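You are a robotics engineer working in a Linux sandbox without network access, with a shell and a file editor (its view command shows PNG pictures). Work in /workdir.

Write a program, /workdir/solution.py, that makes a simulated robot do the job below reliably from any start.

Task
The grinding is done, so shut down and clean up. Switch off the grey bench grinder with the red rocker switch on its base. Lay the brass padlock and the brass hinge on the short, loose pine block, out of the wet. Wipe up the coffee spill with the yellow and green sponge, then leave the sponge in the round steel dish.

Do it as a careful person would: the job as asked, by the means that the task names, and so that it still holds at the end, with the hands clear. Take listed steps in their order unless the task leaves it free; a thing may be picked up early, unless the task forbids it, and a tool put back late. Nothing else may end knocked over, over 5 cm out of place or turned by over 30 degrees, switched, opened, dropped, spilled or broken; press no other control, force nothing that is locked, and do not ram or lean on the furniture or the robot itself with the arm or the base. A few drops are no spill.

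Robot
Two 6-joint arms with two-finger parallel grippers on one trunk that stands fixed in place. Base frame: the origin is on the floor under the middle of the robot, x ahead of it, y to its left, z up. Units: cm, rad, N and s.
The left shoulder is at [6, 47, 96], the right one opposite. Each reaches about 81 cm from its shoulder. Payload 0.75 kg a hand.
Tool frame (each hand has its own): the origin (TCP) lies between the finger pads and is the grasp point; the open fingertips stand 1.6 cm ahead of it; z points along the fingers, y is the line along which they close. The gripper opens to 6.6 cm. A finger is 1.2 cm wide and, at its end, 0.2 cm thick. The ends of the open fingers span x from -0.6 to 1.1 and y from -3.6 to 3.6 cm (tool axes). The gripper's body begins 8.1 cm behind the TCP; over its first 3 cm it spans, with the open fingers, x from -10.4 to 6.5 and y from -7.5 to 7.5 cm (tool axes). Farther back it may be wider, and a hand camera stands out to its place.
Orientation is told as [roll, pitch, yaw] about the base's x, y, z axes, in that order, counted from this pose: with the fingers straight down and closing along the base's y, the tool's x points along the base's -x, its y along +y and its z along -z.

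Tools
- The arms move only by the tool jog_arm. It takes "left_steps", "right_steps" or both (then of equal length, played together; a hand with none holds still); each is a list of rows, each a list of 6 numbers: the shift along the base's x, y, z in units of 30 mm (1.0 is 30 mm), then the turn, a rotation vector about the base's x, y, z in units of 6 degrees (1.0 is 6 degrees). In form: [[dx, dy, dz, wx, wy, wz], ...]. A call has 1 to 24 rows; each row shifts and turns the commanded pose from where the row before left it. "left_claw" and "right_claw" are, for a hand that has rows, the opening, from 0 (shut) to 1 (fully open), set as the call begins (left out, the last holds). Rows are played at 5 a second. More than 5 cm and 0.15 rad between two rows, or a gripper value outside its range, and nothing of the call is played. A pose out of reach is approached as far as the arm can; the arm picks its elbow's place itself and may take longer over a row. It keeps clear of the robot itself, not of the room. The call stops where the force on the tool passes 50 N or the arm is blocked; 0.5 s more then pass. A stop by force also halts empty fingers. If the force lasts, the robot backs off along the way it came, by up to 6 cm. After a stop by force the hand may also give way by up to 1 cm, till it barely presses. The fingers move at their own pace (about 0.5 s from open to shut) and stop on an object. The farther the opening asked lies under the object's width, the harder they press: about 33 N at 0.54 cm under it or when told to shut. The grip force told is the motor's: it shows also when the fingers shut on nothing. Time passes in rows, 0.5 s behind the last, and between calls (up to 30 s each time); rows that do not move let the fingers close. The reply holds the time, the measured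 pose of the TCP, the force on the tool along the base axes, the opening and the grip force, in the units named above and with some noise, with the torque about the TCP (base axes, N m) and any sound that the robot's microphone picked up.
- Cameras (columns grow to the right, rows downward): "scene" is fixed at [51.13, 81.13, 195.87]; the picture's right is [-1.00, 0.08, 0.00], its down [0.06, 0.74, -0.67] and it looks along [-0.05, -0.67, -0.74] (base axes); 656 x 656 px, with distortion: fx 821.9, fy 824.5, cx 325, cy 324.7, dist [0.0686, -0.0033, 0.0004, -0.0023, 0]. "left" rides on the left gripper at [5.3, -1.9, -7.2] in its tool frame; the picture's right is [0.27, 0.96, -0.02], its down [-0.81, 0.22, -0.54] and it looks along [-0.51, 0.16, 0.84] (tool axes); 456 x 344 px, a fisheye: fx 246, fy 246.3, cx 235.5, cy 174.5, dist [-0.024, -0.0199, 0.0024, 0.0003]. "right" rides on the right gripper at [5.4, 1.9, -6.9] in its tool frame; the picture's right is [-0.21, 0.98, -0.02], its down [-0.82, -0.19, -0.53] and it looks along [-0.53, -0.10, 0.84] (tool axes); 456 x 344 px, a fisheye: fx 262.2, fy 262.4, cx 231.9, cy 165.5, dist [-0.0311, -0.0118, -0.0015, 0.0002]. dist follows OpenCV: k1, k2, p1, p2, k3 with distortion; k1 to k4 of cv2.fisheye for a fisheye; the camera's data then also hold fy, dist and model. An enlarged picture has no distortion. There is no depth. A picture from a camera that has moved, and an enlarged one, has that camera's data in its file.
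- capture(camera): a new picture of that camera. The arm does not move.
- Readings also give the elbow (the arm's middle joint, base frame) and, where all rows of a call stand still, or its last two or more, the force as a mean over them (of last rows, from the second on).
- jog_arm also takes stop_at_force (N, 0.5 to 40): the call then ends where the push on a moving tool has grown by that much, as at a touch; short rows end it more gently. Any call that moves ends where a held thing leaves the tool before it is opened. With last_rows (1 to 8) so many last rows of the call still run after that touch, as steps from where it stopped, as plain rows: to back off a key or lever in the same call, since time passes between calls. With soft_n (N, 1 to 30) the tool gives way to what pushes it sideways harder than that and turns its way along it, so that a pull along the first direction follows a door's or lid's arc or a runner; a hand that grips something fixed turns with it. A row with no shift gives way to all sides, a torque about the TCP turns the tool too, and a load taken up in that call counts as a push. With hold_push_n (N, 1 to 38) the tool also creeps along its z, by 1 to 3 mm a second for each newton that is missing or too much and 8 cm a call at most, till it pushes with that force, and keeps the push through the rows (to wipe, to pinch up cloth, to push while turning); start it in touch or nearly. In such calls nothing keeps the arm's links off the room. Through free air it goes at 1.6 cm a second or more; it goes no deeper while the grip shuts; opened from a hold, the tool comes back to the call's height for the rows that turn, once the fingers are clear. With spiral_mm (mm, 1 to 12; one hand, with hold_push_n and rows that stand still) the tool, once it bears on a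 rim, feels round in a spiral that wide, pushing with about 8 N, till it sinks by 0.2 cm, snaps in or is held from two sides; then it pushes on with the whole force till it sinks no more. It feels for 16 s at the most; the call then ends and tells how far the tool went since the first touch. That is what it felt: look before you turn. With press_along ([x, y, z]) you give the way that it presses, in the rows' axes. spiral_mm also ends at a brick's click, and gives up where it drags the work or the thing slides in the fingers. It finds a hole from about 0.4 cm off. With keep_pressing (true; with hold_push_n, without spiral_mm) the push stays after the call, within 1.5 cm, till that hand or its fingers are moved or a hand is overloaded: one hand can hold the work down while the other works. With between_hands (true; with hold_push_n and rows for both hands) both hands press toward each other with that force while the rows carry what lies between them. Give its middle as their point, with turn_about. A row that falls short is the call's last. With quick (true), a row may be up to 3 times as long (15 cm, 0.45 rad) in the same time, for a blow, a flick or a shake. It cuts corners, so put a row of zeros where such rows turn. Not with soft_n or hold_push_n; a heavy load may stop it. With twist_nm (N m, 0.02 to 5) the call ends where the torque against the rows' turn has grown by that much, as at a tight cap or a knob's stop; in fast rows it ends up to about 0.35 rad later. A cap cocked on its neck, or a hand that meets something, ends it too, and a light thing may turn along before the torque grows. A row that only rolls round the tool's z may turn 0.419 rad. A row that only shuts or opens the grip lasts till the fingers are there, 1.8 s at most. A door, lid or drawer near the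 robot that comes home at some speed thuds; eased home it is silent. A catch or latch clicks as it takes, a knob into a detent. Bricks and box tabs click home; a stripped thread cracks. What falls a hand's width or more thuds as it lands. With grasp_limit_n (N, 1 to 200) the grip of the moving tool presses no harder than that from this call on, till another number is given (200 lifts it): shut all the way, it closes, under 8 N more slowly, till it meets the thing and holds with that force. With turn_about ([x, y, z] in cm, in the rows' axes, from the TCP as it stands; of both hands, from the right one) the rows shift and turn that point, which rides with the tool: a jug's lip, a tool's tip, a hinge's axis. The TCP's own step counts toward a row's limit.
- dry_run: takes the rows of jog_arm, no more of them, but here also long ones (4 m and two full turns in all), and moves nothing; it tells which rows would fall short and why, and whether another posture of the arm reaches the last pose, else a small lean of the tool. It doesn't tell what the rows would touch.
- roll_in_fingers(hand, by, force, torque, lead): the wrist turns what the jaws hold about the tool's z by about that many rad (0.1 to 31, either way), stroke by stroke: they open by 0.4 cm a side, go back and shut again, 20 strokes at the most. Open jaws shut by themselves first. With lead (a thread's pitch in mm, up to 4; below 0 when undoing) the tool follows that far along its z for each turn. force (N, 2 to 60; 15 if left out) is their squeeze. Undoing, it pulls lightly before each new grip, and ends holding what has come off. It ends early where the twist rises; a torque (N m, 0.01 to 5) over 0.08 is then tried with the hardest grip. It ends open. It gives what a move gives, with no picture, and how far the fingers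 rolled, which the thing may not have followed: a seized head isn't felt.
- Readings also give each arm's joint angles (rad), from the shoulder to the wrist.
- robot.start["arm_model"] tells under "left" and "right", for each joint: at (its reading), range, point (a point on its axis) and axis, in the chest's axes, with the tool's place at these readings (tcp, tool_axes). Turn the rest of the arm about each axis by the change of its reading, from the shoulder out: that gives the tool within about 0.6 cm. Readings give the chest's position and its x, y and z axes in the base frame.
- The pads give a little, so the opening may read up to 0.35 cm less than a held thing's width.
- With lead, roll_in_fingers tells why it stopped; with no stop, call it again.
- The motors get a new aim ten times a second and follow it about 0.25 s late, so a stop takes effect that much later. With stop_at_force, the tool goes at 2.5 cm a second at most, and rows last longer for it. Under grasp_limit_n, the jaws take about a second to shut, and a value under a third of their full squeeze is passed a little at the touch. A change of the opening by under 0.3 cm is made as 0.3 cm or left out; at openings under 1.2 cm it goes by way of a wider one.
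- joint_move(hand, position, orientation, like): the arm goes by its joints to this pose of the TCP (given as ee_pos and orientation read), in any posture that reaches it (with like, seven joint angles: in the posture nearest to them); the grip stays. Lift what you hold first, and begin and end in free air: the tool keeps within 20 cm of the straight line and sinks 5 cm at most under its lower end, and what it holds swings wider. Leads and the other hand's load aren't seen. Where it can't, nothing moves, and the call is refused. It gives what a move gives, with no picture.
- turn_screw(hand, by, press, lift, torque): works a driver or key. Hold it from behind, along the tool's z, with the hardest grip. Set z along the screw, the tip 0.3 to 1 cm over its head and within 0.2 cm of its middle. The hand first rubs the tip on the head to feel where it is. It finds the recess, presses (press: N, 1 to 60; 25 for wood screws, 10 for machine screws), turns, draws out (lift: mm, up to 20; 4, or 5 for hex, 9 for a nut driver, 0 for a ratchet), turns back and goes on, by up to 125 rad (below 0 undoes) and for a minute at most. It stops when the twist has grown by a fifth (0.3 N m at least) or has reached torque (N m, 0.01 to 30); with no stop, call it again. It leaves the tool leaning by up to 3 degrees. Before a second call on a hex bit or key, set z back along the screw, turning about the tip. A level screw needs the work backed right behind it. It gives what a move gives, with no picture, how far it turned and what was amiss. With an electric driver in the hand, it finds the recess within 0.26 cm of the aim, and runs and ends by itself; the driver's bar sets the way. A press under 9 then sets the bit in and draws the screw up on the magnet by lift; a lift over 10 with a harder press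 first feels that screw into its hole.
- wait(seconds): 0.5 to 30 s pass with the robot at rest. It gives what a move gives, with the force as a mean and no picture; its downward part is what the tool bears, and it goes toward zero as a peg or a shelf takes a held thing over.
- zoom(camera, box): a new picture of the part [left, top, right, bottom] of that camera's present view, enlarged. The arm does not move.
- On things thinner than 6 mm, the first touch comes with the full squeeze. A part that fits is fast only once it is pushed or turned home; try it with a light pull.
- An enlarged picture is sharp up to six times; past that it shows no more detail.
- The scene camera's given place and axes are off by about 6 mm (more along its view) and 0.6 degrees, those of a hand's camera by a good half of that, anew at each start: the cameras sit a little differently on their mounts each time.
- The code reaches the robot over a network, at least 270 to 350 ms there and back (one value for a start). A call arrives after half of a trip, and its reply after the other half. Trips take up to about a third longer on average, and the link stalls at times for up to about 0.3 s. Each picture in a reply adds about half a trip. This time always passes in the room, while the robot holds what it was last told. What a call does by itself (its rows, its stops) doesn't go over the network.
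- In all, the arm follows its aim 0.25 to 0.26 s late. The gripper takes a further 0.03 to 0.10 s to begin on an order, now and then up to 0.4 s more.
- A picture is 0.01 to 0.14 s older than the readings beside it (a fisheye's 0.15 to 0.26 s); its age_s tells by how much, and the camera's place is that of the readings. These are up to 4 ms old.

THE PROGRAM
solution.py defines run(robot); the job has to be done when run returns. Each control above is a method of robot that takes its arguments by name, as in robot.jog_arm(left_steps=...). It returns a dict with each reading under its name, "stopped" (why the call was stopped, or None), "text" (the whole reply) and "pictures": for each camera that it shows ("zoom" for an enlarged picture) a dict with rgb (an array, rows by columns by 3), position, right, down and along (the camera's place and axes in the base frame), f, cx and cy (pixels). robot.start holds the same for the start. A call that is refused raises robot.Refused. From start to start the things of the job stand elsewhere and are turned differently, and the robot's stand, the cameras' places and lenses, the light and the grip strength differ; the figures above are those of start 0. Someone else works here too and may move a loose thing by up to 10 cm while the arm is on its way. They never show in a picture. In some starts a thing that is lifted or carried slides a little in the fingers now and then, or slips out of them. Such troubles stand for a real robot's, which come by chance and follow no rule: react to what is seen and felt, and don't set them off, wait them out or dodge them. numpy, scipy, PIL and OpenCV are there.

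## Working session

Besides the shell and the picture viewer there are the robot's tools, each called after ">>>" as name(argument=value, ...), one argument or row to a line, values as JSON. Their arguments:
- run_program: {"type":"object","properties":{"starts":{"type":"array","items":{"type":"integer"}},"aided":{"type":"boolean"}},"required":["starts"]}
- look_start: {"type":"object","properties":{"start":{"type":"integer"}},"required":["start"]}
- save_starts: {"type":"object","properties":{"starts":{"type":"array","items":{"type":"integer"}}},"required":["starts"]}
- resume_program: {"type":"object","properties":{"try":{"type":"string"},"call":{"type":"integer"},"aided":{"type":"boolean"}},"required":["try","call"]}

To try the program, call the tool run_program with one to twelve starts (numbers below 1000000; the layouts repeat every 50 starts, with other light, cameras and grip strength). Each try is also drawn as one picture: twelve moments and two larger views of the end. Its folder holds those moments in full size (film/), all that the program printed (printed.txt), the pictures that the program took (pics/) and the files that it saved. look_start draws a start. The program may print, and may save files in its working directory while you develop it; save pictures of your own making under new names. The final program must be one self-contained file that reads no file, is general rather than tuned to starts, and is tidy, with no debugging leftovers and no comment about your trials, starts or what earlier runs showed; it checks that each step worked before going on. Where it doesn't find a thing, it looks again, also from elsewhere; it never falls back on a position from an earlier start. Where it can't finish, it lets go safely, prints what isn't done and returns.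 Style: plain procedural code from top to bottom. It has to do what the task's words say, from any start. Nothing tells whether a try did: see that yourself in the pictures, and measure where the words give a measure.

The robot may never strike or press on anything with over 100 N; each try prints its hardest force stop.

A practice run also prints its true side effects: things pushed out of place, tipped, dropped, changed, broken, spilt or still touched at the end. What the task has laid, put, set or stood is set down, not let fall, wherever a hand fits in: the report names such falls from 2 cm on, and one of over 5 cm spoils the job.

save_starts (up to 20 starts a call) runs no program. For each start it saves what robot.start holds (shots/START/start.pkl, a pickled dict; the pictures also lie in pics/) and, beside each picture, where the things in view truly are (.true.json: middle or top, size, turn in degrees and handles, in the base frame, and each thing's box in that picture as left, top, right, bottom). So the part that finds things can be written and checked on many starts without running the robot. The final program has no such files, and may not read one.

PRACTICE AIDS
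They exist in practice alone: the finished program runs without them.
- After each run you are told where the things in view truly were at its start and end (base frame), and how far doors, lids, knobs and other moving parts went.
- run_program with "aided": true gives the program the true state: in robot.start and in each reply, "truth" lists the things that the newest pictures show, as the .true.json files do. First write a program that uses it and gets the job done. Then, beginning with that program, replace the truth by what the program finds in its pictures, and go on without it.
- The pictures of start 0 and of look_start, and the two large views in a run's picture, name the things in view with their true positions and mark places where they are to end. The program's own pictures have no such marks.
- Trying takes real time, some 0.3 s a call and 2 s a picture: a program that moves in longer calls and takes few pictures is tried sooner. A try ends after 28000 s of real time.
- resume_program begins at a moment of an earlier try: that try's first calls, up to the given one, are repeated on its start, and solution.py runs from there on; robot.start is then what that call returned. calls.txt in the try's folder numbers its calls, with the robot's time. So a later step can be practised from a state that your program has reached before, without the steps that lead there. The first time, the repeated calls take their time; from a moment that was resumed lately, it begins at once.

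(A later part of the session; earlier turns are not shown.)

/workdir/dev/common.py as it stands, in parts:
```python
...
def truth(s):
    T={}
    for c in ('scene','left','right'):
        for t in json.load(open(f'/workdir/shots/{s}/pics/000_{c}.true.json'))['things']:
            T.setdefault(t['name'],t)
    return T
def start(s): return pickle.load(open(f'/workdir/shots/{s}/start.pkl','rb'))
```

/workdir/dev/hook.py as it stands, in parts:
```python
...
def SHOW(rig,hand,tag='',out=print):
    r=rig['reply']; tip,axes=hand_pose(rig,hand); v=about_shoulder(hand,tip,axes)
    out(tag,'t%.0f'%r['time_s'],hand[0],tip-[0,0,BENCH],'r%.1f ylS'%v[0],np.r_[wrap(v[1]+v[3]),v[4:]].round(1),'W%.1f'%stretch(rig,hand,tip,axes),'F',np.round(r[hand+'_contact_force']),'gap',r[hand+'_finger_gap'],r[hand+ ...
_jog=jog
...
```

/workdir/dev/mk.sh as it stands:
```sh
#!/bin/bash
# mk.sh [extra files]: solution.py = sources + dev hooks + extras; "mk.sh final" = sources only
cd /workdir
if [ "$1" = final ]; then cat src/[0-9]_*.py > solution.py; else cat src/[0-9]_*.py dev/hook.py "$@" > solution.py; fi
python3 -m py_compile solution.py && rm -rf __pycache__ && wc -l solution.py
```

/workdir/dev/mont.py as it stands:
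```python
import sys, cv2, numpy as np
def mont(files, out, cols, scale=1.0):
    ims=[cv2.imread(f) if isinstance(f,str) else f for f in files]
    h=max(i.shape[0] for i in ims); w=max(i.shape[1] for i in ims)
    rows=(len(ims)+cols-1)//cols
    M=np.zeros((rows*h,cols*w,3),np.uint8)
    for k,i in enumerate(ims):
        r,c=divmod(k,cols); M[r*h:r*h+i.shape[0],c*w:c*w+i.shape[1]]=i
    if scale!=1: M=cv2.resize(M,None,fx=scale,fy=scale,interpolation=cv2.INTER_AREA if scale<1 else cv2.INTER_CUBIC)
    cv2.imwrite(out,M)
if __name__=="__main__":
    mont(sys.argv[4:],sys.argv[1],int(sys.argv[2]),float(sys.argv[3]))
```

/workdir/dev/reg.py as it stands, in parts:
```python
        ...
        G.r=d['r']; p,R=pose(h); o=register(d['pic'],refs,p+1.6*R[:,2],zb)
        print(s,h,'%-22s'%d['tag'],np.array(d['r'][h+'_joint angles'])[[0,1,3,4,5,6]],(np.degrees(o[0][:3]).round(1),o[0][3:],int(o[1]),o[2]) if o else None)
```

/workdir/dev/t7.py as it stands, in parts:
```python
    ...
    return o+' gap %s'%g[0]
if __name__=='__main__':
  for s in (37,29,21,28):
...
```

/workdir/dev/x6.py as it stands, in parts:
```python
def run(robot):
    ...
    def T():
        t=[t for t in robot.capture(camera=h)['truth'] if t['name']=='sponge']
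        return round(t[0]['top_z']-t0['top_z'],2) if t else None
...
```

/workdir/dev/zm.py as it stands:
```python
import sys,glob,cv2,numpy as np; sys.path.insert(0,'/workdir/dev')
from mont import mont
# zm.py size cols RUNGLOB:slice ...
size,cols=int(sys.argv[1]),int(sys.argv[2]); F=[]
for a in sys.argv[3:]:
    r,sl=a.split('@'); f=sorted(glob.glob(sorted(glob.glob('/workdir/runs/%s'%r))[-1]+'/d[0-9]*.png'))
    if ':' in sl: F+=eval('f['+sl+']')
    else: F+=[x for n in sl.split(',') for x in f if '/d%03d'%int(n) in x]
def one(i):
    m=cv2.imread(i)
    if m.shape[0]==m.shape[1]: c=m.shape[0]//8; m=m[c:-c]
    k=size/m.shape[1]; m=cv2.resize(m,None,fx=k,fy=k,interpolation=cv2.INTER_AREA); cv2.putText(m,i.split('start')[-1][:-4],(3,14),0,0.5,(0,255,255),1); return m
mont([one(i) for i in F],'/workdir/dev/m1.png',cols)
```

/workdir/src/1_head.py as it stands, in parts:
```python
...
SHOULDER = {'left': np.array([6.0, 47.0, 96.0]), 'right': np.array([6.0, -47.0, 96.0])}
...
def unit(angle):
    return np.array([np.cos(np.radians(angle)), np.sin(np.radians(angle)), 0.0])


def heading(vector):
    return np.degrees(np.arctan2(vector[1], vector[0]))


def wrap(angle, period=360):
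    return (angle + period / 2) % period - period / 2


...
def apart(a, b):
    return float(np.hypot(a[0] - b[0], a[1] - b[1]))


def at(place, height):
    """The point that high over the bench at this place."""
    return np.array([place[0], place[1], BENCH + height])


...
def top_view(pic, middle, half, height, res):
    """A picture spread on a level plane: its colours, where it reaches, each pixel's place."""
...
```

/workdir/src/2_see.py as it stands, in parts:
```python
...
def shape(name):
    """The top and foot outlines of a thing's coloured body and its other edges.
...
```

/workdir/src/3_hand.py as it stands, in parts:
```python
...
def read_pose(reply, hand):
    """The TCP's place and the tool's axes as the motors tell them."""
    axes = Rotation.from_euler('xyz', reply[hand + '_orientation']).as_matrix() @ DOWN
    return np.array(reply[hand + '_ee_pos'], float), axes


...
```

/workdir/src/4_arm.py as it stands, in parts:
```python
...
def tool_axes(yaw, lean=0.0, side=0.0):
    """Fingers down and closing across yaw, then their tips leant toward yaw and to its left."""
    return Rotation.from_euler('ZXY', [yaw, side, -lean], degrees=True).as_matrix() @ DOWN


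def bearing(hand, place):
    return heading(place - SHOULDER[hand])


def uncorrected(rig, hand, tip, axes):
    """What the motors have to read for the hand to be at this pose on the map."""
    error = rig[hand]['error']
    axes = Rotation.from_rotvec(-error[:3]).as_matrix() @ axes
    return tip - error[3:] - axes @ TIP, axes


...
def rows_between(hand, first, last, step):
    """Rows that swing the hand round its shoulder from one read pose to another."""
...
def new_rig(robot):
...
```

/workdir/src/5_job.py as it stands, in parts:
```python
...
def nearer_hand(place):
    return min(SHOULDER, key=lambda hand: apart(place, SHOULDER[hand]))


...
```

>>> run_program(
  starts=[4,39,10],
  aided=true,
)

```text
start 4: the program ran to its end; ended at 555 s after 522 calls; force stops 0; side effects: sponge was laid on the spill, not wiped over it; picture: runs/024_start4/film.png
truly, at the start (base frame, cm): bench grinder switch middle [84.5, -35.6, 88.8], turned to 7.0 degrees (shut -7.0, open 7.0); padlock middle [41.8, 12.1, 86.8], turned 87.0 degrees; pine block middle [49.3, -0.7, 88.2], turned -95.0 degrees; hinge middle [47.1, 27.8, 86.4], turned -164.0 degrees; sponge middle [49.5, -35.8, 87.7]; steel parts dish middle [70.7, -27.2, 88.3], turned -152.0 degrees; thick screw middle [58.2, 24.9, 86.4], turned 47.0 degrees; sanding block middle [65.5, 2.7, 87.5], turned -3.0 degrees
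truly, at the end (base frame, cm): bench grinder switch middle [84.5, -35.6, 88.8], turned to 7.0 degrees (shut -7.0, open 7.0); padlock middle [41.8, 12.1, 86.8], turned 87.0 degrees; pine block middle [49.3, -0.7, 88.2], turned -95.0 degrees; hinge middle [47.1, 27.8, 86.4], turned -164.0 degrees; sponge middle [50.6, -34.2, 87.7]; steel parts dish middle [70.7, -27.2, 88.3], turned -152.0 degrees; bench charger plug middle [68.4, -7.7, 86.7], turned -93.0 degrees; sanding block middle [65.5, 2.7, 87.5], turned -3.0 degrees; bench grinder wheels middle [92.0, -36.4, 98.5], turned to 9612905.5 degrees (shut 0.0, open 180.0)
truly, parts that move: bench grinder switch turns from -7 (shut) to 7 (open) degrees: 7 at the start, 7 to 7 on the way, 7 at the end; bench grinder wheels turns from 0 (shut) to 180 (open) degrees: 534289 at the start, 534289 to 9.61291e+06 on the way, 9.61291e+06 at the end
STOP in grip_sponge t66 r [ 49.29 -36.86   1.28] r44.5 ylS [100.1  19.5  -3.1] W45.6 F [-2. -0. -1.] gap 3.72 7.1 ['stopped in row 3 (right hand): the held thing left the tool; the commanded pose is now the measured one']
0 2.3:0.0 2.6:0.0 3.1:0.0 3.4:0.0 4.1:0.0 4.4:0.0 4.9:0.0
dent 1 look 42 z2.6
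STOP in grip_sponge t172 r [ 49.96 -36.5    1.23] r45.2 ylS [102.4  19.9  -1. ] W47.1 F [-2. -1. -0.] gap 3.82 7.3 ['stopped in row 3 (right hand): the held thing left the tool; the commanded pose is now the measured one']
1 2.2:0.1 2.6:0.1 3.1:0.1 3.3:0.4 3.9:1.1 4.3:1.6 4.7:2.0
   close [(0.93, 0.1, 2.1), (0.85, 0.0, 2.0), (0.7, 0.0, 2.1), (0.5, 0.1, 2.0), (1, 0.1, 2.1)]
   quick 4.97 0.0
dent 1 look 75 z2.6
STOP in grip_sponge t297 r [ 50.84 -35.93   1.25] r46.2 ylS [105.   20.   -0.4] W48.7 F [4. 0. 1.] gap 3.6 8.1 ['stopped in row 3 (right hand): the held thing left the tool; the commanded pose is now the measured one']
2 2.1:0.0 2.6:0.0 3.1:0.0 3.4:0.0 3.9:0.0 4.4:0.0 4.7:0.0
STOP in grip_sponge t370 r [ 50.66 -35.69   1.26] r46.1 ylS [105.4  20.1  -1.6] W48.3 F [ 5. -0.  2.] gap 3.72 7.2 ['stopped in row 3 (right hand): the held thing left the tool; the commanded pose is now the measured one']
3 2.2:0.0 2.6:0.0 3.1:0.1 3.5:0.0 3.9:0.0 4.4:0.0 4.8:0.0
STOP in grip_sponge t448 r [ 50.   -33.27   1.26] r46.1 ylS [-73.   19.3   2.8] W47.4 F [5. 2. 1.] gap 3.55 8.1 ['stopped in row 3 (right hand): the held thing left the tool; the commanded pose is now the measured one']
4 2.3:0.0 2.6:0.1 3.0:0.0 3.5:0.0 3.9:0.0 4.4:0.0 4.8:0.0
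5 2.1:0.0 2.3:0.0 2.6:0.0 3.1:0.1 3.6:0.6 4.0:1.2 4.6:1.8 4.9:2.1
   close [(0.93, 0.1, 0.0), (0.85, 0.1, 0.0), (0.7, 0.0, 0.0), (0.5, 0.1, 0.0), (1, 0.0, 0.0)]

start 39: the program ran to its end; ended at 379 s after 314 calls; force stops 0; side effects: sponge tipped; sponge was laid on the spill, not wiped over it; picture: runs/024_start39/film.png
truly, at the start (base frame, cm): bench grinder switch middle [83.1, 22.4, 88.5], turned to 7.0 degrees (shut -7.0, open 7.0); padlock middle [46.9, 64.9, 86.5], turned -23.0 degrees; pine block middle [31.6, 49.8, 87.9], turned -121.0 degrees; hinge middle [43.4, 55.6, 86.0], turned 25.0 degrees; sponge middle [43.4, 13.6, 87.3]; steel parts dish middle [62.0, 36.5, 87.9], turned -6.0 degrees; sanding block middle [55.3, 54.9, 87.2], turned 20.0 degrees; bench charger plug middle [64.2, 46.5, 86.4], turned -86.0 degrees; bench battery charger middle [59.4, 68.0, 88.2], turned -75.0 degrees
truly, at the end (base frame, cm): bench grinder switch middle [83.1, 22.4, 88.5], turned to 7.0 degrees (shut -7.0, open 7.0); padlock middle [46.9, 64.9, 86.5], turned -23.0 degrees; pine block middle [31.6, 49.8, 87.9], turned -121.0 degrees; hinge middle [43.4, 55.6, 86.0], turned 25.0 degrees; sponge middle [46.1, 9.9, 89.0]; steel parts dish middle [62.0, 36.5, 87.9], turned -6.0 degrees; right workbench drawer middle [56.2, 33.0, 71.7], slid to 0.0 (shut 0.0, open 51.5); bench charger plug middle [64.2, 46.5, 86.4], turned -86.0 degrees; sanding block middle [55.3, 54.9, 87.2], turned 20.0 degrees
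truly, parts that move: bench grinder switch turns from -7 (shut) to 7 (open) degrees: 7 at the start, 7 to 7 on the way, 7 at the end; bench grinder wheels turns from 0 (shut) to 180 (open) degrees: 6.0451e+06 at the start, 6.0451e+06 to 6.1236e+06 on the way, 6.1236e+06 at the end; right workbench drawer slides from 0 (shut) to 515 (open) mm: 0 at the start, 0 to 0 on the way, 0 at the end
0 2.3:0.1 2.7:0.0 3.2:0.0 3.6:0.1 4.1:0.0 4.5:0.0 5.0:0.0
dent 1 look 55 z2.7
dent 1 look 74 z2.6
dent 1 look 89 z2.3
dent 1 look 104 z2.6
dent -1 look 119 z2.4
lost
lost
lost
lost
lost

start 10: the program ran to its end; ended at 593 s after 514 calls; force stops 0; side effects: sponge tipped; sponge was laid on the spill, not wiped over it; the hand isn't clear of sponge; picture: runs/024_start10/film.png
truly, at the start (base frame, cm): bench grinder switch middle [83.2, -23.6, 89.0], turned to 7.0 degrees (shut -7.0, open 7.0); padlock middle [47.0, 23.8, 86.9], turned -136.0 degrees; pine block middle [38.5, 5.6, 88.4], turned -80.0 degrees; hinge middle [38.1, 22.3, 86.6], turned 4.0 degrees; sponge middle [61.1, -33.6, 87.8]; steel parts dish middle [64.9, -15.1, 88.4], turned -85.0 degrees; sanding block middle [56.6, 10.8, 87.7], turned 15.0 degrees; thick screw middle [50.4, 33.1, 86.5], turned 24.0 degrees; thick screw middle [55.3, 31.3, 86.5], turned 25.0 degrees; bench battery charger middle [61.2, 22.8, 88.7], turned -77.0 degrees; thick screw middle [45.9, 40.5, 86.5], turned -96.0 degrees; bench charger plug middle [64.6, 3.9, 86.9], turned -77.0 degrees; driver chuck middle [63.2, 39.9, 105.2], turned to 0.0 degrees (shut 0.0, open 360.0); steel plate middle [31.8, 52.5, 86.6], turned -90.0 degrees
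truly, at the end (base frame, cm): bench grinder switch middle [83.2, -23.6, 89.0], turned to 7.0 degrees (shut -7.0, open 7.0); padlock middle [47.0, 23.8, 86.9], turned -136.0 degrees; pine block middle [38.5, 5.6, 88.4], turned -80.0 degrees; hinge middle [38.1, 22.3, 86.6], turned 4.0 degrees; sponge middle [62.8, -31.7, 89.4]; steel parts dish middle [64.9, -15.1, 88.4], turned -85.0 degrees; bench grinder wheels middle [90.7, -23.0, 98.7], turned to 10257928.7 degrees (shut 0.0, open 180.0); hard-wired grinder flex middle [90.6, -8.0, 87.1]; bench charger plug middle [64.6, 3.9, 86.9], turned -77.0 degrees
truly, parts that move: bench grinder switch turns from -7 (shut) to 7 (open) degrees: 7 at the start, 7 to 7 on the way, 7 at the end; driver chuck turns from 0 (shut) to 360 (open) degrees: 0 at the start, 0 to 0 on the way, 0 at the end; bench grinder wheels turns from 0 (shut) to 180 (open) degrees: 505125 at the start, 505125 to 1.02579e+07 on the way, 1.02579e+07 at the end
0 2.5:0.3 2.5:0.0 3.3:0.0 3.5:0.0 3.9:0.0 4.7:0.0
dent 1 look 31 z2.7
dent 1 look 42 z2.2
1 2.4:0.0 2.5:0.0 2.6:0.0 2.9:0.0 3.1:0.0 3.2:0.0 3.6:0.0 3.9:0.0 5.1:0.0
dent 1 look 72 z2.7
2 2.3:0.0 2.7:0.0 3.1:0.0 4.0:0.8 4.2:1.1 5.1:2.0
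   close [(0.93, 0.1, 0.0), (0.85, 0.1, 0.0), (0.7, 0.0, 0.0), (0.5, 0.1, 0.0), (1, 0.0, 0.0)]
dent 1 look 104 z2.6
3 2.6:0.0 3.8:0.0 5.1:0.0
dent 1 look 127 z2.9
4 2.4:0.0 2.3:0.0 2.9:0.0 2.9:0.0 3.2:0.0 3.9:0.0 5.7:0.0
5 2.1:3.3 2.0:3.3 2.3:3.3 2.4:3.3 3.0:3.3 3.3:3.3 3.6:3.3 4.5:3.3 5.5:3.3
   close [(0.93, 0.0, 3.3), (0.85, 0.6, 3.3), (0.7, 0.7, 3.4), (0.5, 1.6, 3.4), (1, 0.1, 3.3)]
   quick 5.67 3.3
still
```

```bash
cd /workdir && ls runs/024_start4/*_z.png runs/024_start10/*_z.png | tr '\n' ' '; python3 - <<'E'
import glob,subprocess
a=[]
for r in ('024_start4','024_start10'):
    z=sorted(int(f.split('/d')[-1][:3]) for f in glob.glob('/workdir/runs/%s/d*_z.png'%r))
    a.append(r+'@'+','.join('%d,%d,%d'%(n,n+1,n+2) for n in z[::2]))
subprocess.run(['python3','dev/zm.py','480','3']+a)
E
```

```text
runs/024_start10/d085_z.png runs/024_start10/d087_z.png runs/024_start10/d156_z.png runs/024_start10/d158_z.png runs/024_start4/d057_z.png runs/024_start4/d059_z.png runs/024_start4/d153_z.png runs/024_start4/d155_z.png 
```

View /workdir/dev/m1.png

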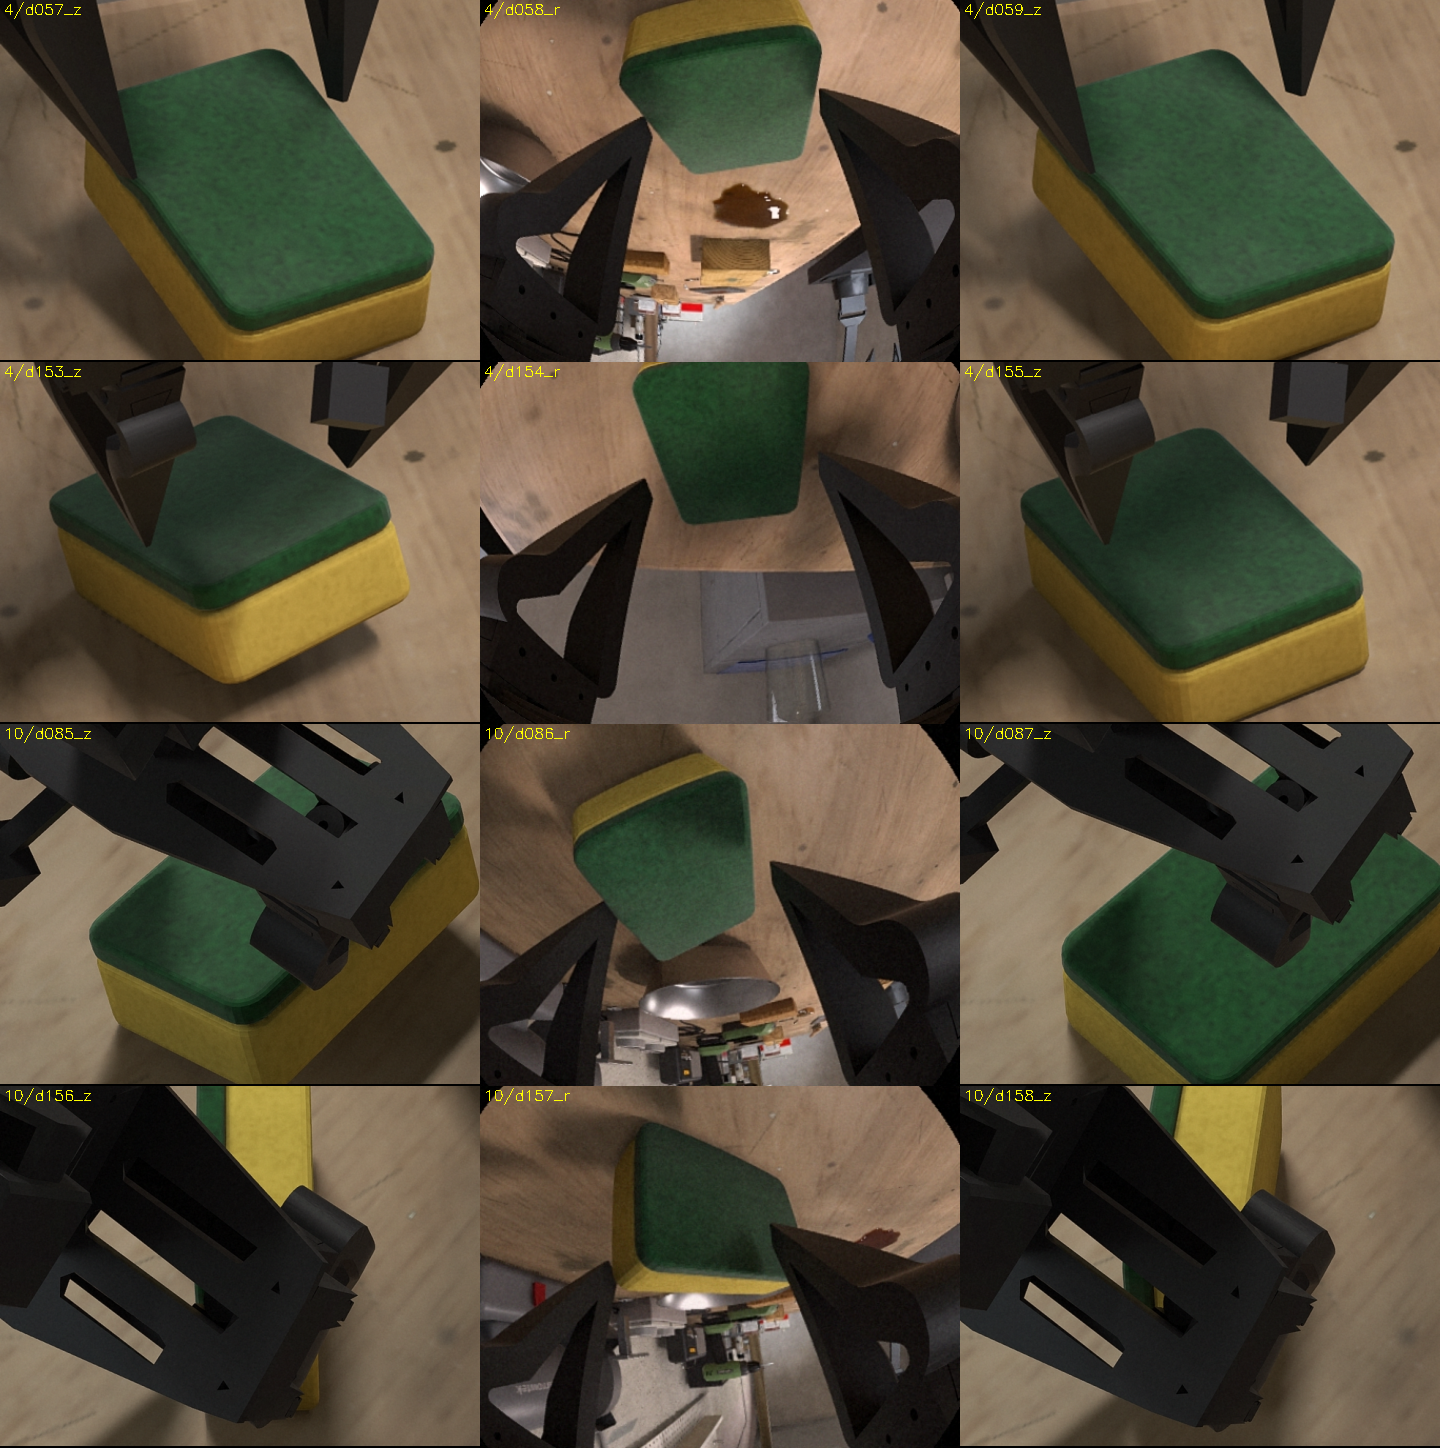

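```bash
cd /workdir
cat > dev/x7.py <<'E'
def run(robot):
    rig=new_rig(robot); rng=np.random.default_rng(1); D=[]
    keys=['ee_pos','orientation','contact_force','torque','joint angles']
    def rec(rows):
        r=robot.jog_arm(left_steps=rows['left'],right_steps=rows['right']); rig['reply']=r
        D.append(({h:rows[h] for h in rows},{h+'_'+k:r[h+'_'+k] for h in SHOULDER for k in keys},r['stopped']))
    def go(R,lean,yaw):
        rows={}
        for h,w in(('left',-25),('right',25)):
            rows[h]=rows_between(h,read_pose(rig['reply'],h),uncorrected(rig,h,at(SHOULDER[h]+R*unit(w),11),tool_axes(w+yaw,lean)),3.5)
        n=max(map(len,rows.values()))+1
        for h in rows: rows[h]+=[[0.]*6]*(n-len(rows[h]))
        for i in range(0,n,24): rec({h:rows[h][i:i+24] for h in rows})
    for R,lean,yaw in((35,20,0),(50,20,70),(60,25,0)):
        go(R,lean,yaw); off=np.zeros(6)
        for k in range(14):
            d=rng.normal(size=6)*[1,1,1,.15,.15,.5]-off*.5; d/=np.linalg.norm(d)
            for s in (.1,.1,.2,.2,.4,.1,.05):
                off+=d*s; rec({h:[(d*s).tolist(),[0.]*6] for h in SHOULDER})
    pickle.dump(({k:v for k,v in robot.start.items() if k!='pictures'},D),open('fr.pkl','wb'))
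    print(robot.start['arm_model']['left'])
E
dev/mk.sh dev/x7.py
```

```text
1285 solution.py
```

>>> run_program(
  starts=[4,39],
  aided=true,
)

```text
start 4: the program ran to its end; ended at 369 s after 297 calls; force stops 0; side effects: sponge was laid on the spill, not wiped over it; picture: runs/025_start4/film.png
truly, at the start (base frame, cm): bench grinder switch middle [84.5, -35.6, 88.8], turned to 7.0 degrees (shut -7.0, open 7.0); padlock middle [41.8, 12.1, 86.8], turned 87.0 degrees; pine block middle [49.3, -0.7, 88.2], turned -95.0 degrees; hinge middle [47.1, 27.8, 86.4], turned -164.0 degrees; sponge middle [49.5, -35.8, 87.7]; steel parts dish middle [70.7, -27.2, 88.3], turned -152.0 degrees; thick screw middle [58.2, 24.9, 86.4], turned 47.0 degrees; sanding block middle [65.5, 2.7, 87.5], turned -3.0 degrees
truly, at the end (base frame, cm): bench grinder switch middle [84.5, -35.6, 88.8], turned to 7.0 degrees (shut -7.0, open 7.0); padlock middle [41.8, 12.1, 86.8], turned 87.0 degrees; pine block middle [49.3, -0.7, 88.2], turned -95.0 degrees; hinge middle [47.1, 27.8, 86.4], turned -164.0 degrees; sponge middle [49.5, -35.8, 87.7]; steel parts dish middle [70.7, -27.2, 88.3], turned -152.0 degrees; thick screw middle [58.2, 24.9, 86.4], turned 47.0 degrees; thick screw middle [68.4, 27.7, 86.4], turned -15.0 degrees; thick screw middle [61.0, 36.5, 86.4], turned -93.0 degrees; bench battery charger middle [71.3, 14.1, 88.5], turned -88.0 degrees; driver chuck middle [73.8, 26.3, 105.0], turned to 0.0 degrees (shut 0.0, open 360.0); bench charger plug middle [68.4, -7.7, 86.7], turned -93.0 degrees; sanding block middle [65.5, 2.7, 87.5], turned -3.0 degrees; steel plate middle [51.9, 44.4, 86.4], turned -149.0 degrees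; driver trigger middle [80.6, 26.3, 100.6], slid to -0.0 (shut 0.0, open 0.7); cordless driver middle [82.8, 26.3, 99.0], turned 90.0 degrees
truly, parts that move: bench grinder switch turns from -7 (shut) to 7 (open) degrees: 7 at the start, 7 to 7 on the way, 7 at the end; driver chuck turns from 0 (shut) to 360 (open) degrees: 0 at the start, 0 to 0 on the way, 0 at the end; driver trigger slides from 0 (shut) to 7 (open) mm: -0 at the start, -0 to -0 on the way, -0 at the end
{'at': [1.05767, 0.30927, 0.0, 1.17216, 0.00017, 1.67587, 1.05435], 'range': [[-3.05433, 3.05433], [-1.81514, 1.22173], [0.0, 0.0], [0.03491, 3.10669], [-3.05433, 3.05433], [-1.8326, 2.19911], [-3.05433, 3.05433]], 'point': [[6.0, 47.0, -4.8], [6.0, 47.0, 0.0], [6.0, 47.0, 0.0], [13.27, 34.11, 26.77], [23.05, 16.75, 28.55], [27.94, 8.07, 29.44], [27.85, 8.22, 18.97]], 'axis': [[0.0, 0.0, -1.0], [0.8712, 0.4909, 0.0], [0.0, 0.0, 0.0], [0.8712, 0.4909, 0.0], [-0.489, 0.8677, -0.0893], [0.8712, 0.4909, -0.0002], [0.0079, -0.0136, 0.9999]], 'slides': [False, False, False, False, False, False, False], 'tcp': [27.79, 8.34, 9.47], 'tool_axes': [[-1.0, 0.0024, 0.0072], [0.0025, 0.9999, 0.0135], [-0.0071, 0.0136, -0.9999]]}

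start 39: the program ran to its end; ended at 382 s after 297 calls; force stops 0; side effects: sponge was laid on the spill, not wiped over it; picture: runs/025_start39/film.png
truly, at the start (base frame, cm): bench grinder switch middle [83.1, 22.4, 88.5], turned to 7.0 degrees (shut -7.0, open 7.0); padlock middle [46.9, 64.9, 86.5], turned -23.0 degrees; pine block middle [31.6, 49.8, 87.9], turned -121.0 degrees; hinge middle [43.4, 55.6, 86.0], turned 25.0 degrees; sponge middle [43.4, 13.6, 87.3]; steel parts dish middle [62.0, 36.5, 87.9], turned -6.0 degrees; sanding block middle [55.3, 54.9, 87.2], turned 20.0 degrees; bench charger plug middle [64.2, 46.5, 86.4], turned -86.0 degrees; bench battery charger middle [59.4, 68.0, 88.2], turned -75.0 degrees
truly, at the end (base frame, cm): bench grinder switch middle [83.1, 22.4, 88.5], turned to 7.0 degrees (shut -7.0, open 7.0); padlock middle [46.9, 64.9, 86.5], turned -23.0 degrees; pine block middle [31.6, 49.8, 87.9], turned -121.0 degrees; hinge middle [43.4, 55.6, 86.0], turned 25.0 degrees; sponge middle [43.4, 13.6, 87.3]; steel parts dish middle [62.0, 36.5, 87.9], turned -6.0 degrees; measuring jug middle [80.6, -18.3, 96.9], turned -50.0 degrees; bench charger plug middle [64.2, 46.5, 86.4], turned -86.0 degrees; bench grinder wheels middle [90.6, 23.3, 98.2], turned to 6649490.9 degrees (shut 0.0, open 180.0); sanding block middle [55.3, 54.9, 87.2], turned 20.0 degrees; hard-wired grinder flex middle [90.0, 38.3, 86.6]; funnel middle [97.2, -15.2, 96.1], turned -83.0 degrees
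truly, parts that move: bench grinder switch turns from -7 (shut) to 7 (open) degrees: 7 at the start, 7 to 7 on the way, 7 at the end; bench grinder wheels turns from 0 (shut) to 180 (open) degrees: 2.33307e+06 at the start, 2.33307e+06 to 6.64949e+06 on the way, 6.64949e+06 at the end
{'at': [0.21206, -0.12723, 0.0, 1.43553, -0.0014, 1.84464, 0.21014], 'range': [[-3.05433, 3.05433], [-1.81514, 1.22173], [0.0, 0.0], [0.03491, 3.10669], [-3.05433, 3.05433], [-1.8326, 2.19911], [-3.05433, 3.05433]], 'point': [[6.0, 47.0, -4.8], [6.0, 47.0, 0.0], [6.0, 47.0, 0.0], [8.05, 46.56, 30.51], [26.93, 42.49, 35.7], [36.38, 40.46, 38.3], [36.26, 40.5, 27.82]], 'axis': [[0.0, 0.0, -1.0], [0.2105, 0.9776, 0.0], [0.0, 0.0, 0.0], [0.2105, 0.9776, 0.0], [-0.9441, 0.2033, -0.2595], [0.2102, 0.9777, 0.0013], [0.0109, -0.0037, 0.9999]], 'slides': [False, False, False, False, False, False, False], 'tcp': [36.17, 40.53, 18.32], 'tool_axes': [[-0.9999, 0.0008, 0.0101], [0.0009, 1.0, 0.0037], [-0.0101, 0.0037, -0.9999]]}
```

```bash
cd /workdir && cat > dev/f1.py <<'E'
import pickle,numpy as np,cv2,sys
from scipy.spatial.transform import Rotation as R
np.set_printoptions(precision=2,suppress=True,linewidth=170)
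DOWN=np.diag([-1.,1,-1]); J6=[0,1,3,4,5,6]
def fk(m,q):
    Rm=np.eye(3); t=np.zeros(3); P=[];A=[]
    for k,i in enumerate(J6):
        p=Rm@m['point'][i]+t; a=Rm@m['axis'][i]; P.append(p);A.append(a)
        r=R.from_rotvec(a*(q[k]-m['at'][i])).as_matrix(); Rm=r@Rm; t=r@(t-p)+p
    tcp=Rm@m['tcp']+t; P=np.array(P);A=np.array(A)
    return tcp+[0,0,96],Rm@np.array(m['tool_axes']).T,np.c_[np.cross(A,tcp-P),A].T
def ik(m,q,p,a):
    q=q.copy()
    for _ in range(5):
        p0,a0,J=fk(m,q); q+=np.linalg.solve(J,np.r_[p-p0,R.from_matrix(a@a0.T).as_rotvec()])
    return q
def load(run,h):
    st,D=pickle.load(open('/workdir/runs/%s/fr.pkl'%run,'rb')); m=st['arm_model'][h]
    rp=lambda r:(np.array(r[h+'_ee_pos']),R.from_euler('xyz',r[h+'_orientation']).as_matrix()@DOWN)
    cp,ca=rp(st); out=[]
    for rows,r,s in D:
        for w in rows[h]: cp=cp+3*np.array(w[:3]); ca=R.from_rotvec(np.radians(6*np.array(w[3:]))).as_matrix()@ca
        q=np.array(r[h+'_joint angles'])[J6]; qm=ik(m,q,*rp(r)); qc=ik(m,q,cp,ca); J=fk(m,qm)[2]
        tau=J.T@np.r_[np.array(r[h+'_contact_force'])/100,r[h+'_torque']]
        out.append((q,qm,qc,tau))
    return np.array(out)
if __name__=='__main__':
    import matplotlib; matplotlib.use('Agg'); import matplotlib.pyplot as plt
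    fig,ax=plt.subplots(4,6,figsize=(18,10))
    for n,(run,h) in enumerate((('025_start4','left'),('025_start39','right'))):
        o=load(run,h); q,qm,qc,tau=o.transpose(1,0,2); print(run,h,'q-qm',(q-qm).mean(0)*1e3,(q-qm).std(0)*1e3)
        lag=(qc-qm)*1e3; dq=np.diff(qm,axis=0)*1e3; c=np.arange(len(q))//99
        for j in range(6):
            ax[2*n,j].scatter(np.clip(dq[:,j],-30,30),lag[1:,j],c=c[1:],s=6); ax[2*n+1,j].scatter(lag[:,j],tau[:,j],c=c,s=6)
    plt.tight_layout(); plt.savefig('/workdir/dev/m1.png',dpi=85)
E
python3 dev/f1.py
```

```text
Traceback (most recent call last):
  File "/workdir/dev/f1.py", line 28, in <module>
    import matplotlib; matplotlib.use('Agg'); import matplotlib.pyplot as plt
    ^^^^^^^^^^^^^^^^^
ModuleNotFoundError: No module named 'matplotlib'
```

```bash
cd /workdir && python3 - <<'E'
s=open('dev/f1.py').read()
s=s[:s.index("if __name__")]+'''
def sc(x,y,c,W=270,H=230):
    im=np.full((H,W,3),255,np.uint8); X=np.percentile(abs(x),99)*1.1; Y=np.percentile(abs(y),99)*1.2
    cv2.line(im,(W//2,0),(W//2,H),(200,200,200)); cv2.line(im,(0,H//2),(W,H//2),(200,200,200)); cv2.rectangle(im,(0,0),(W-1,H-1),(0,0,0))
    for a,b,k in zip(x,y,c): cv2.circle(im,(int(W/2*(1+a/X)),int(H/2*(1-b/Y))),1,[(255,0,0),(0,160,0),(0,0,255),(0,0,0)][int(k)],-1)
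    cv2.putText(im,'x%.1f y%.2f'%(X,Y),(3,14),0,.45,(0,0,0),1); return im
if __name__=='__main__':
    rows=[]
    for n,(run,h) in enumerate((('025_start4','left'),('025_start39','right'))):
        o=load(run,h); q,qm,qc,tau=o.transpose(1,0,2); print(run,h,'q-qm',(q-qm).mean(0)*1e3,(q-qm).std(0)*1e3)
        lag=(qc-qm)*1e3; dq=np.diff(qm,axis=0)*1e3; c=np.arange(len(q))//99
        rows+=[np.hstack([sc(np.clip(dq[:,j],-30,30),lag[1:,j],c[1:]) for j in range(6)]),np.hstack([sc(lag[:,j],tau[:,j],c) for j in range(6)])]
    cv2.imwrite('/workdir/dev/m1.png',np.vstack(rows))
'''
open('dev/f1.py','w').write(s)
E
python3 dev/f1.py
```

```text
025_start4 left q-qm [ 0.08 -0.01 -0.05  0.04  0.06  0.24] [0.79 0.82 1.23 1.01 1.17 1.31]
025_start39 right q-qm [ 0.05  0.17  0.24 -0.03 -0.25 -0.17] [0.76 0.92 1.25 1.07 1.29 1.16]
```

View /workdir/dev/m1.png

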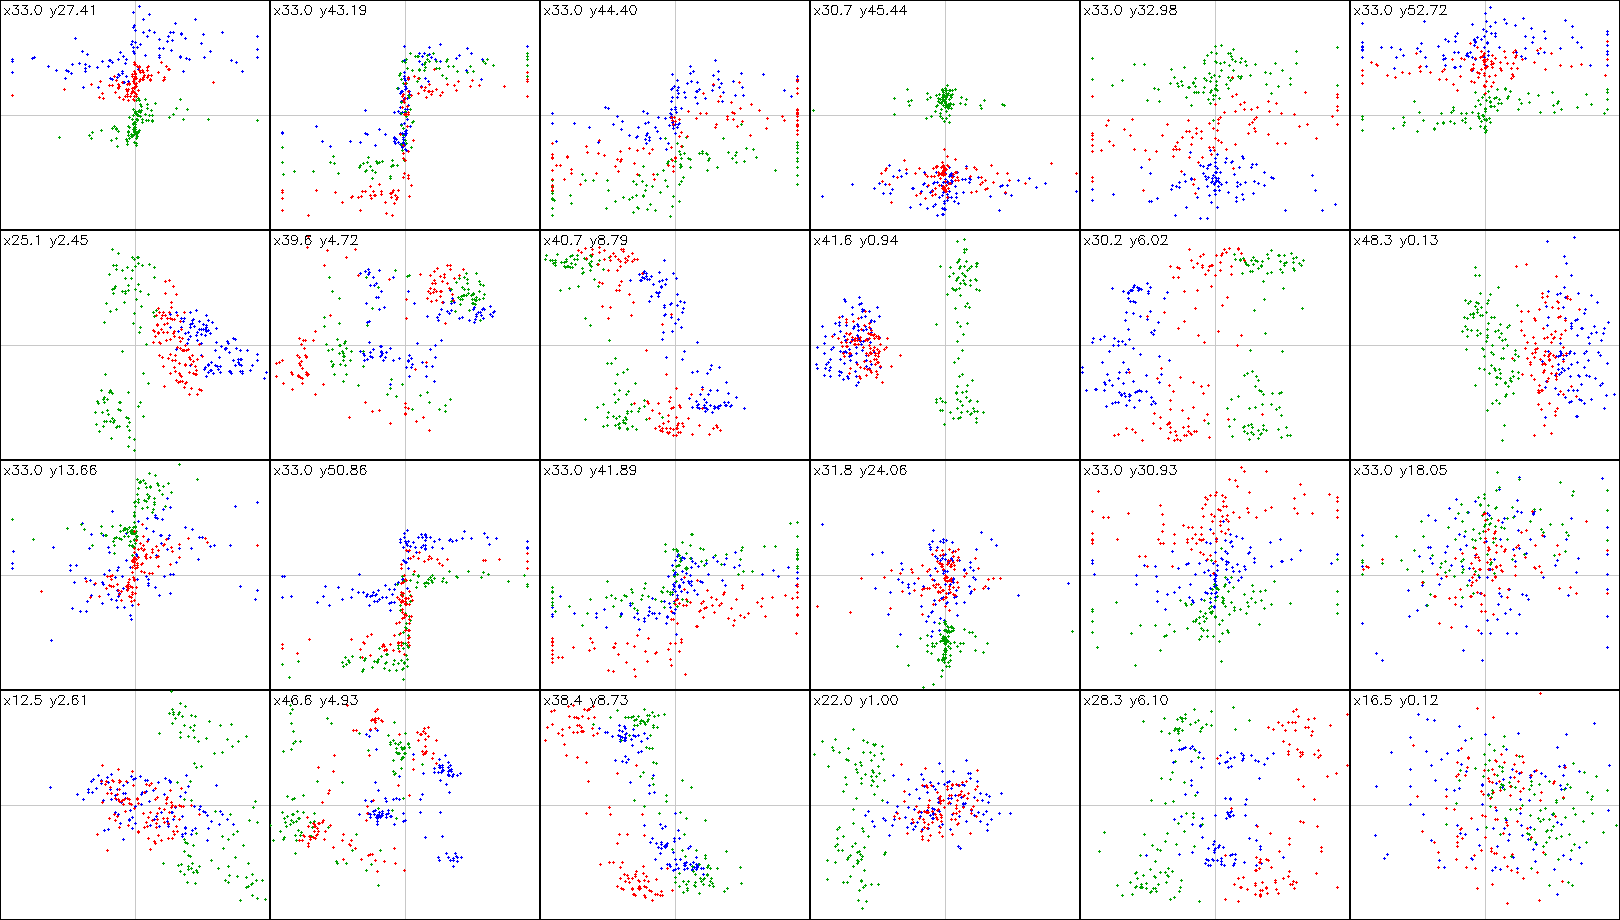

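```bash
cd /workdir && cat > dev/f2.py <<'E'
from f1 import *
for run in('025_start4','025_start39'):
  for h in('left','right'):
    o=load(run,h); q,qm,qc,tau=o.transpose(1,0,2); st,D=pickle.load(open('/workdir/runs/%s/fr.pkl'%run,'rb')); m=st['arm_model'][h]
    for c in range(3):
        sl=slice(99*c,99*c+99); dm=np.diff(qm[sl],axis=0); dc=np.diff(qc[sl],axis=0); J=fk(m,qm[99*c+50])[2]
        def sim(j,d):
            s=0;P=[]
            for a,b in zip(dc[:,j],dm[:,j]):
                n=np.clip(s+a,-d,d); P.append(s+a-n); s=np.clip(s+a-b,-d,d)
                if abs(b)>.003: s=np.sign(b)*d
            return np.array(P)
        ds=np.arange(0,.03,.0005); best=[min(ds,key=lambda d:np.abs(sim(j,d)-dm[:,j])[7:].mean()) for j in range(6)]
        P=np.array([sim(j,best[j]) for j in range(6)]).T
        a=-qm[99*c+50,0]; Rz=R.from_euler('z',-a).as_matrix()
        e0=(dm-dc)[7:]@J[:3].T@Rz.T; e1=(dm-P)[7:]@J[:3].T@Rz.T
        print(run[4:],h[0],c,'d',np.array(best)*1e3,'q',qm[99*c+50,1:3],'naive',e0.std(0),abs(e0).max(0),'model',e1.std(0),abs(e1).max(0))
E
cd dev && python3 f2.py; python3 - <<'E'
from f1 import *
o=load('025_start4','left'); q,qm,qc,tau=o.transpose(1,0,2)
dm=np.diff(qm,axis=0)*1e3; dc=np.diff(qc,axis=0)*1e3
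for i in range(205,240): print(dc[i,:3].round(0),dm[i,:3].round(1))
E
```

```text
start4 l 0 d [ 2.  10.5  6.5  5.5  3.   5. ] q [-0.21  2.08] naive [0.09 0.07 0.11] [0.26 0.17 0.37] model [0.05 0.07 0.07] [0.16 0.18 0.27]
start4 l 1 d [ 2.5 19.  12.5  3.   3.   6. ] q [0.62 1.12] naive [0.09 0.07 0.29] [0.34 0.22 1.11] model [0.08 0.06 0.13] [0.32 0.21 0.43]
start4 l 2 d [ 2.  21.   8.5  0.5  4.   2.5] q [0.57 1.2 ] naive [0.09 0.07 0.31] [0.3  0.23 1.1 ] model [0.06 0.06 0.1 ] [0.19 0.17 0.37]
start4 r 0 d [ 1.5 11.5  9.5  4.   3.5  0. ] q [-0.4   2.26] naive [0.09 0.06 0.09] [0.27 0.19 0.36] model [0.06 0.05 0.07] [0.2  0.2  0.25]
start4 r 1 d [ 2.5 20.5 11.   3.   1.5  4. ] q [0.58 1.18] naive [0.1  0.07 0.31] [0.37 0.2  1.18] model [0.06 0.06 0.13] [0.16 0.18 0.54]
start4 r 2 d [ 2.5 20.5 10.5  2.   7.   5. ] q [0.49 1.32] naive [0.09 0.07 0.3 ] [0.31 0.22 1.33] model [0.06 0.06 0.12] [0.18 0.22 0.56]
start39 l 0 d [ 4.  13.  10.   2.5  3.5  3.5] q [-0.21  2.09] naive [0.1  0.07 0.11] [0.25 0.25 0.33] model [0.05 0.06 0.05] [0.2  0.17 0.18]
start39 l 1 d [ 3.  20.   7.   2.5  3.   4.5] q [0.62 1.12] naive [0.09 0.06 0.28] [0.29 0.2  1.01] model [0.07 0.05 0.11] [0.19 0.18 0.35]
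start39 l 2 d [ 2.5 20.   7.5  1.   3.5  3.5] q [0.57 1.19] naive [0.09 0.07 0.3 ] [0.33 0.19 1.06] model [0.07 0.06 0.12] [0.21 0.19 0.33]
start39 r 0 d [ 2.5 11.5  9.5  0.   3.   0. ] q [-0.4   2.26] naive [0.09 0.06 0.09] [0.26 0.16 0.4 ] model [0.06 0.05 0.07] [0.23 0.15 0.41]
start39 r 1 d [ 2.5 19.   8.   2.5  4.   4. ] q [0.58 1.18] naive [0.09 0.06 0.27] [0.34 0.21 0.81] model [0.07 0.05 0.14] [0.25 0.13 0.53]
start39 r 2 d [ 2.5 20.   7.5  3.   6.5  5. ] q [0.49 1.32] naive [0.08 0.06 0.28] [0.24 0.18 1.09] model [0.06 0.06 0.1 ] [0.13 0.16 0.29]
[ -1. -10.  19.] [-0.1 -8.4 14.4]
[-1. -9. 18.] [-0.1 -8.3 16.1]
[ -2. -19.  36.] [ -4.9 -21.6  37.9]
[ -2. -18.  35.] [  0.8 -17.   33.6]
[ -5. -35.  67.] [ -2.7 -34.7  66.2]
[-1. -8. 16.] [-1.8 -7.2 11.1]
[-1. -4.  8.] [-4.6 -3.4  6.9]
[ -2.   9. -11.] [-0.2 -0.2  0.2]
[ -2.   9. -11.] [-1.6  0.7 -0.8]
[ -4.  18. -22.] [ -1.5  -0.  -14.6]
[ -4.  18. -23.] [ -8.5  12.  -26.3]
[ -8.  37. -47.] [ -3.7  35.9 -42.2]
[ -2.  10. -12.] [ -2.2  12.7 -18.7]
[-1.  5. -6.] [-1.9  6.5 -6.1]
[ 2. -1. 11.] [ 0.   0.1 -0.3]
[ 2. -1. 11.] [ 0.4 -0.3  6.3]
[ 4. -2. 21.] [ 1.1  0.6 22.6]
[ 4. -1. 20.] [ 3.3  0.9 13.7]
[ 7. -1. 38.] [ 6.5 -0.2 34.8]
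[ 2. -0.  9.] [ 3.1  0.  22.4]
[1. 0. 5.] [1.7 0.1 1.1]
[  3.   7. -15.] [ 4.  -0.4  0.2]
[  3.   7. -15.] [ 2.   0.9 -9.1]
[  6.  15. -31.] [  5.7  18.3 -37.8]
[  6.  16. -32.] [  7.3  15.9 -28.9]
[ 11.  33. -67.] [  8.3  36.7 -75.3]
[  3.   9. -17.] [  4.1   4.9 -10. ]
[ 1.  4. -9.] [  2.2   5.9 -13.3]
[  1.   3. -14.] [  0.2   5.2 -18.4]
[  1.   3. -14.] [  0.1   0.9 -11.2]
[  2.   7. -29.] [  1.5   6.7 -26.4]
[  2.   7. -31.] [ -0.1   8.7 -31.2]
[  3.  17. -65.] [  7.    7.2 -51.4]
[  1.   5. -17.] [  1.2  10.3 -25.3]
[ 0.  2. -9.] [-0.   0.8 -5. ]
```

```bash
cd /workdir
cat dev/common.py dev/ds.py; cat > dev/t9.py <<'E'
exec(open('/workdir/dev/ds.py').read())
from mont import mont
ims=[]
for s in range(40):
    sc=dict(start(s)['pictures']['scene']); sc['model']=None; sc['usable']=np.ones(sc['rgb'].shape[:2],np.uint8)
    T=truth(s); sp=T['sponge'] if isinstance(T,dict) else [t for t in T if t['name']=='sponge'][0]
    rgb,_,_=top_view(sc,sp['centre'],15,2,6); im=np.ascontiguousarray(rgb[::-1,:,::-1]); c=np.array(sp['corners']); e=[c[1]-c[0],c[2]-c[1]]; e=max(e,key=lambda v:np.hypot(*v[:2]))
    h=nearer_hand(sp['centre']); cv2.putText(im,'%d %s r%.0f a%.0f'%(s,h[0],apart(sp['centre'],SHOULDER[h]),wrap(heading(e)-bearing(h,np.array(sp['centre'])),180)),(2,12),0,.45,(0,255,255),1); ims.append(im)
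mont(ims,'/workdir/dev/m1.png',8)
E
cd dev && python3 t9.py
```

```text
import json,pickle,glob,numpy as np
def truth(s):
    T={}
    for c in ('scene','left','right'):
        for t in json.load(open(f'/workdir/shots/{s}/pics/000_{c}.true.json'))['things']:
            T.setdefault(t['name'],t)
    return T
def start(s): return pickle.load(open(f'/workdir/shots/{s}/start.pkl','rb'))
import sys,glob,pickle,time,numpy as np,cv2
sys.path.insert(0,'/workdir/dev')
from mont import mont
np.set_printoptions(precision=2,suppress=True,linewidth=170)
for f in sorted(glob.glob('/workdir/src/[0-9]_*.py')): exec(compile(open(f).read(),f,'exec'))
import lib0
def load(s): return pickle.load(open(sorted(glob.glob(f'/workdir/runs/01[01]_start{s}/data.pkl'))[-1],'rb'))
def old_map(D):
    sc=D[0]['pic']; m={k:sc[k] for k in('position','right','down','along')}; m.update(f=2*sc['f'],cx=2*sc['cx'],cy=2*sc['cy'])
    u,v=np.meshgrid(np.arange(1312),np.arange(1312)); P=np.dstack([(u-m['cx'])/m['f'],(v-m['cy'])/m['f'],np.ones(u.shape)])@camera_axes(m)+m['position']
    rgb=np.zeros((1312,1312,3),np.uint8); ok=np.zeros((1312,1312),np.uint8)
    for d in D[:3]:
        q=lib0.project(d['pic'],P).astype(np.float32); o=((q>0)&(q<655)).all(-1); rgb[o]=cv2.remap(d['pic']['rgb'],q,None,cv2.INTER_LINEAR)[o]; ok[o]=1
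    m['rgb']=rgb; m['usable']=ok
    im,sh,_=top_view(m,(50,20),(22,70),0,2); c=im[sh].astype(float); c=c[(c[:,0]>1.2*c[:,2])&(c[:,0]>80)]; m['wood']=np.median(c,0)
    return m
def true_things(T):
    o={}
    def rect(t):
        c=np.array(t['corners']); a=max(c[0,:2]-c[1,:2],c[1,:2]-c[2,:2],key=np.linalg.norm); return heading(a)
    if 'pine block' in T: t=T['pine block']; o['block']=(np.array(t['centre']),t['yaw']+(0 if t['size'][0]>t['size'][1] else 90),1)
    if 'sponge' in T: t=T['sponge']; o['sponge']=(np.array(t['centre']),rect(t),1)
    if 'steel parts dish' in T: o['dish']=(np.array(T['steel parts dish']['centre']),0,1)
    if 'hinge' in T: t=T['hinge']; o['hinge']=(np.array(t['centre'])-unit(t['yaw'])*(t['size'][0]/2-.35),t['yaw']+90,t['size'][1]/6.3)
    if 'padlock' in T: t=T['padlock']; k=t['size'][0]/4; o['padlock']=(np.array(t['centre'])-unit(t['yaw']+90)*1.32*k,t['yaw']+90,k)
    if 'bench grinder switch' in T: o['rocker']=(np.array(T['bench grinder switch']['centre']),0,1)
    return o
def draw(im,pic,name,th,col=(0,255,255),k=1,base=0):
    top,foot,others=shape(name); R=Rotation.from_euler('z',th['yaw'],degrees=True).as_matrix()
    for l in [top]+others:
        l=np.concatenate([np.linspace(a,b,4) for a,b in zip(l,l[1:])])
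        cv2.polylines(im,[np.rint(((project(pic,l*[th['size'],th['size'],1]@R.T+th['place'])+.5)*k-.5)*16).astype(np.int32)],False,col,1,cv2.LINE_AA,4)
OLD=(1,2,6,7,9,10,14,15,24,26,28,39)Traceback (most recent call last):
  File "/workdir/dev/t9.py", line 5, in <module>
    sc=dict(start(s)['pictures']['scene']); sc['model']=None; sc['usable']=np.ones(sc['rgb'].shape[:2],np.uint8)
            ^^^^^
NameError: name 'start' is not defined. Did you mean: 'apart'?
```

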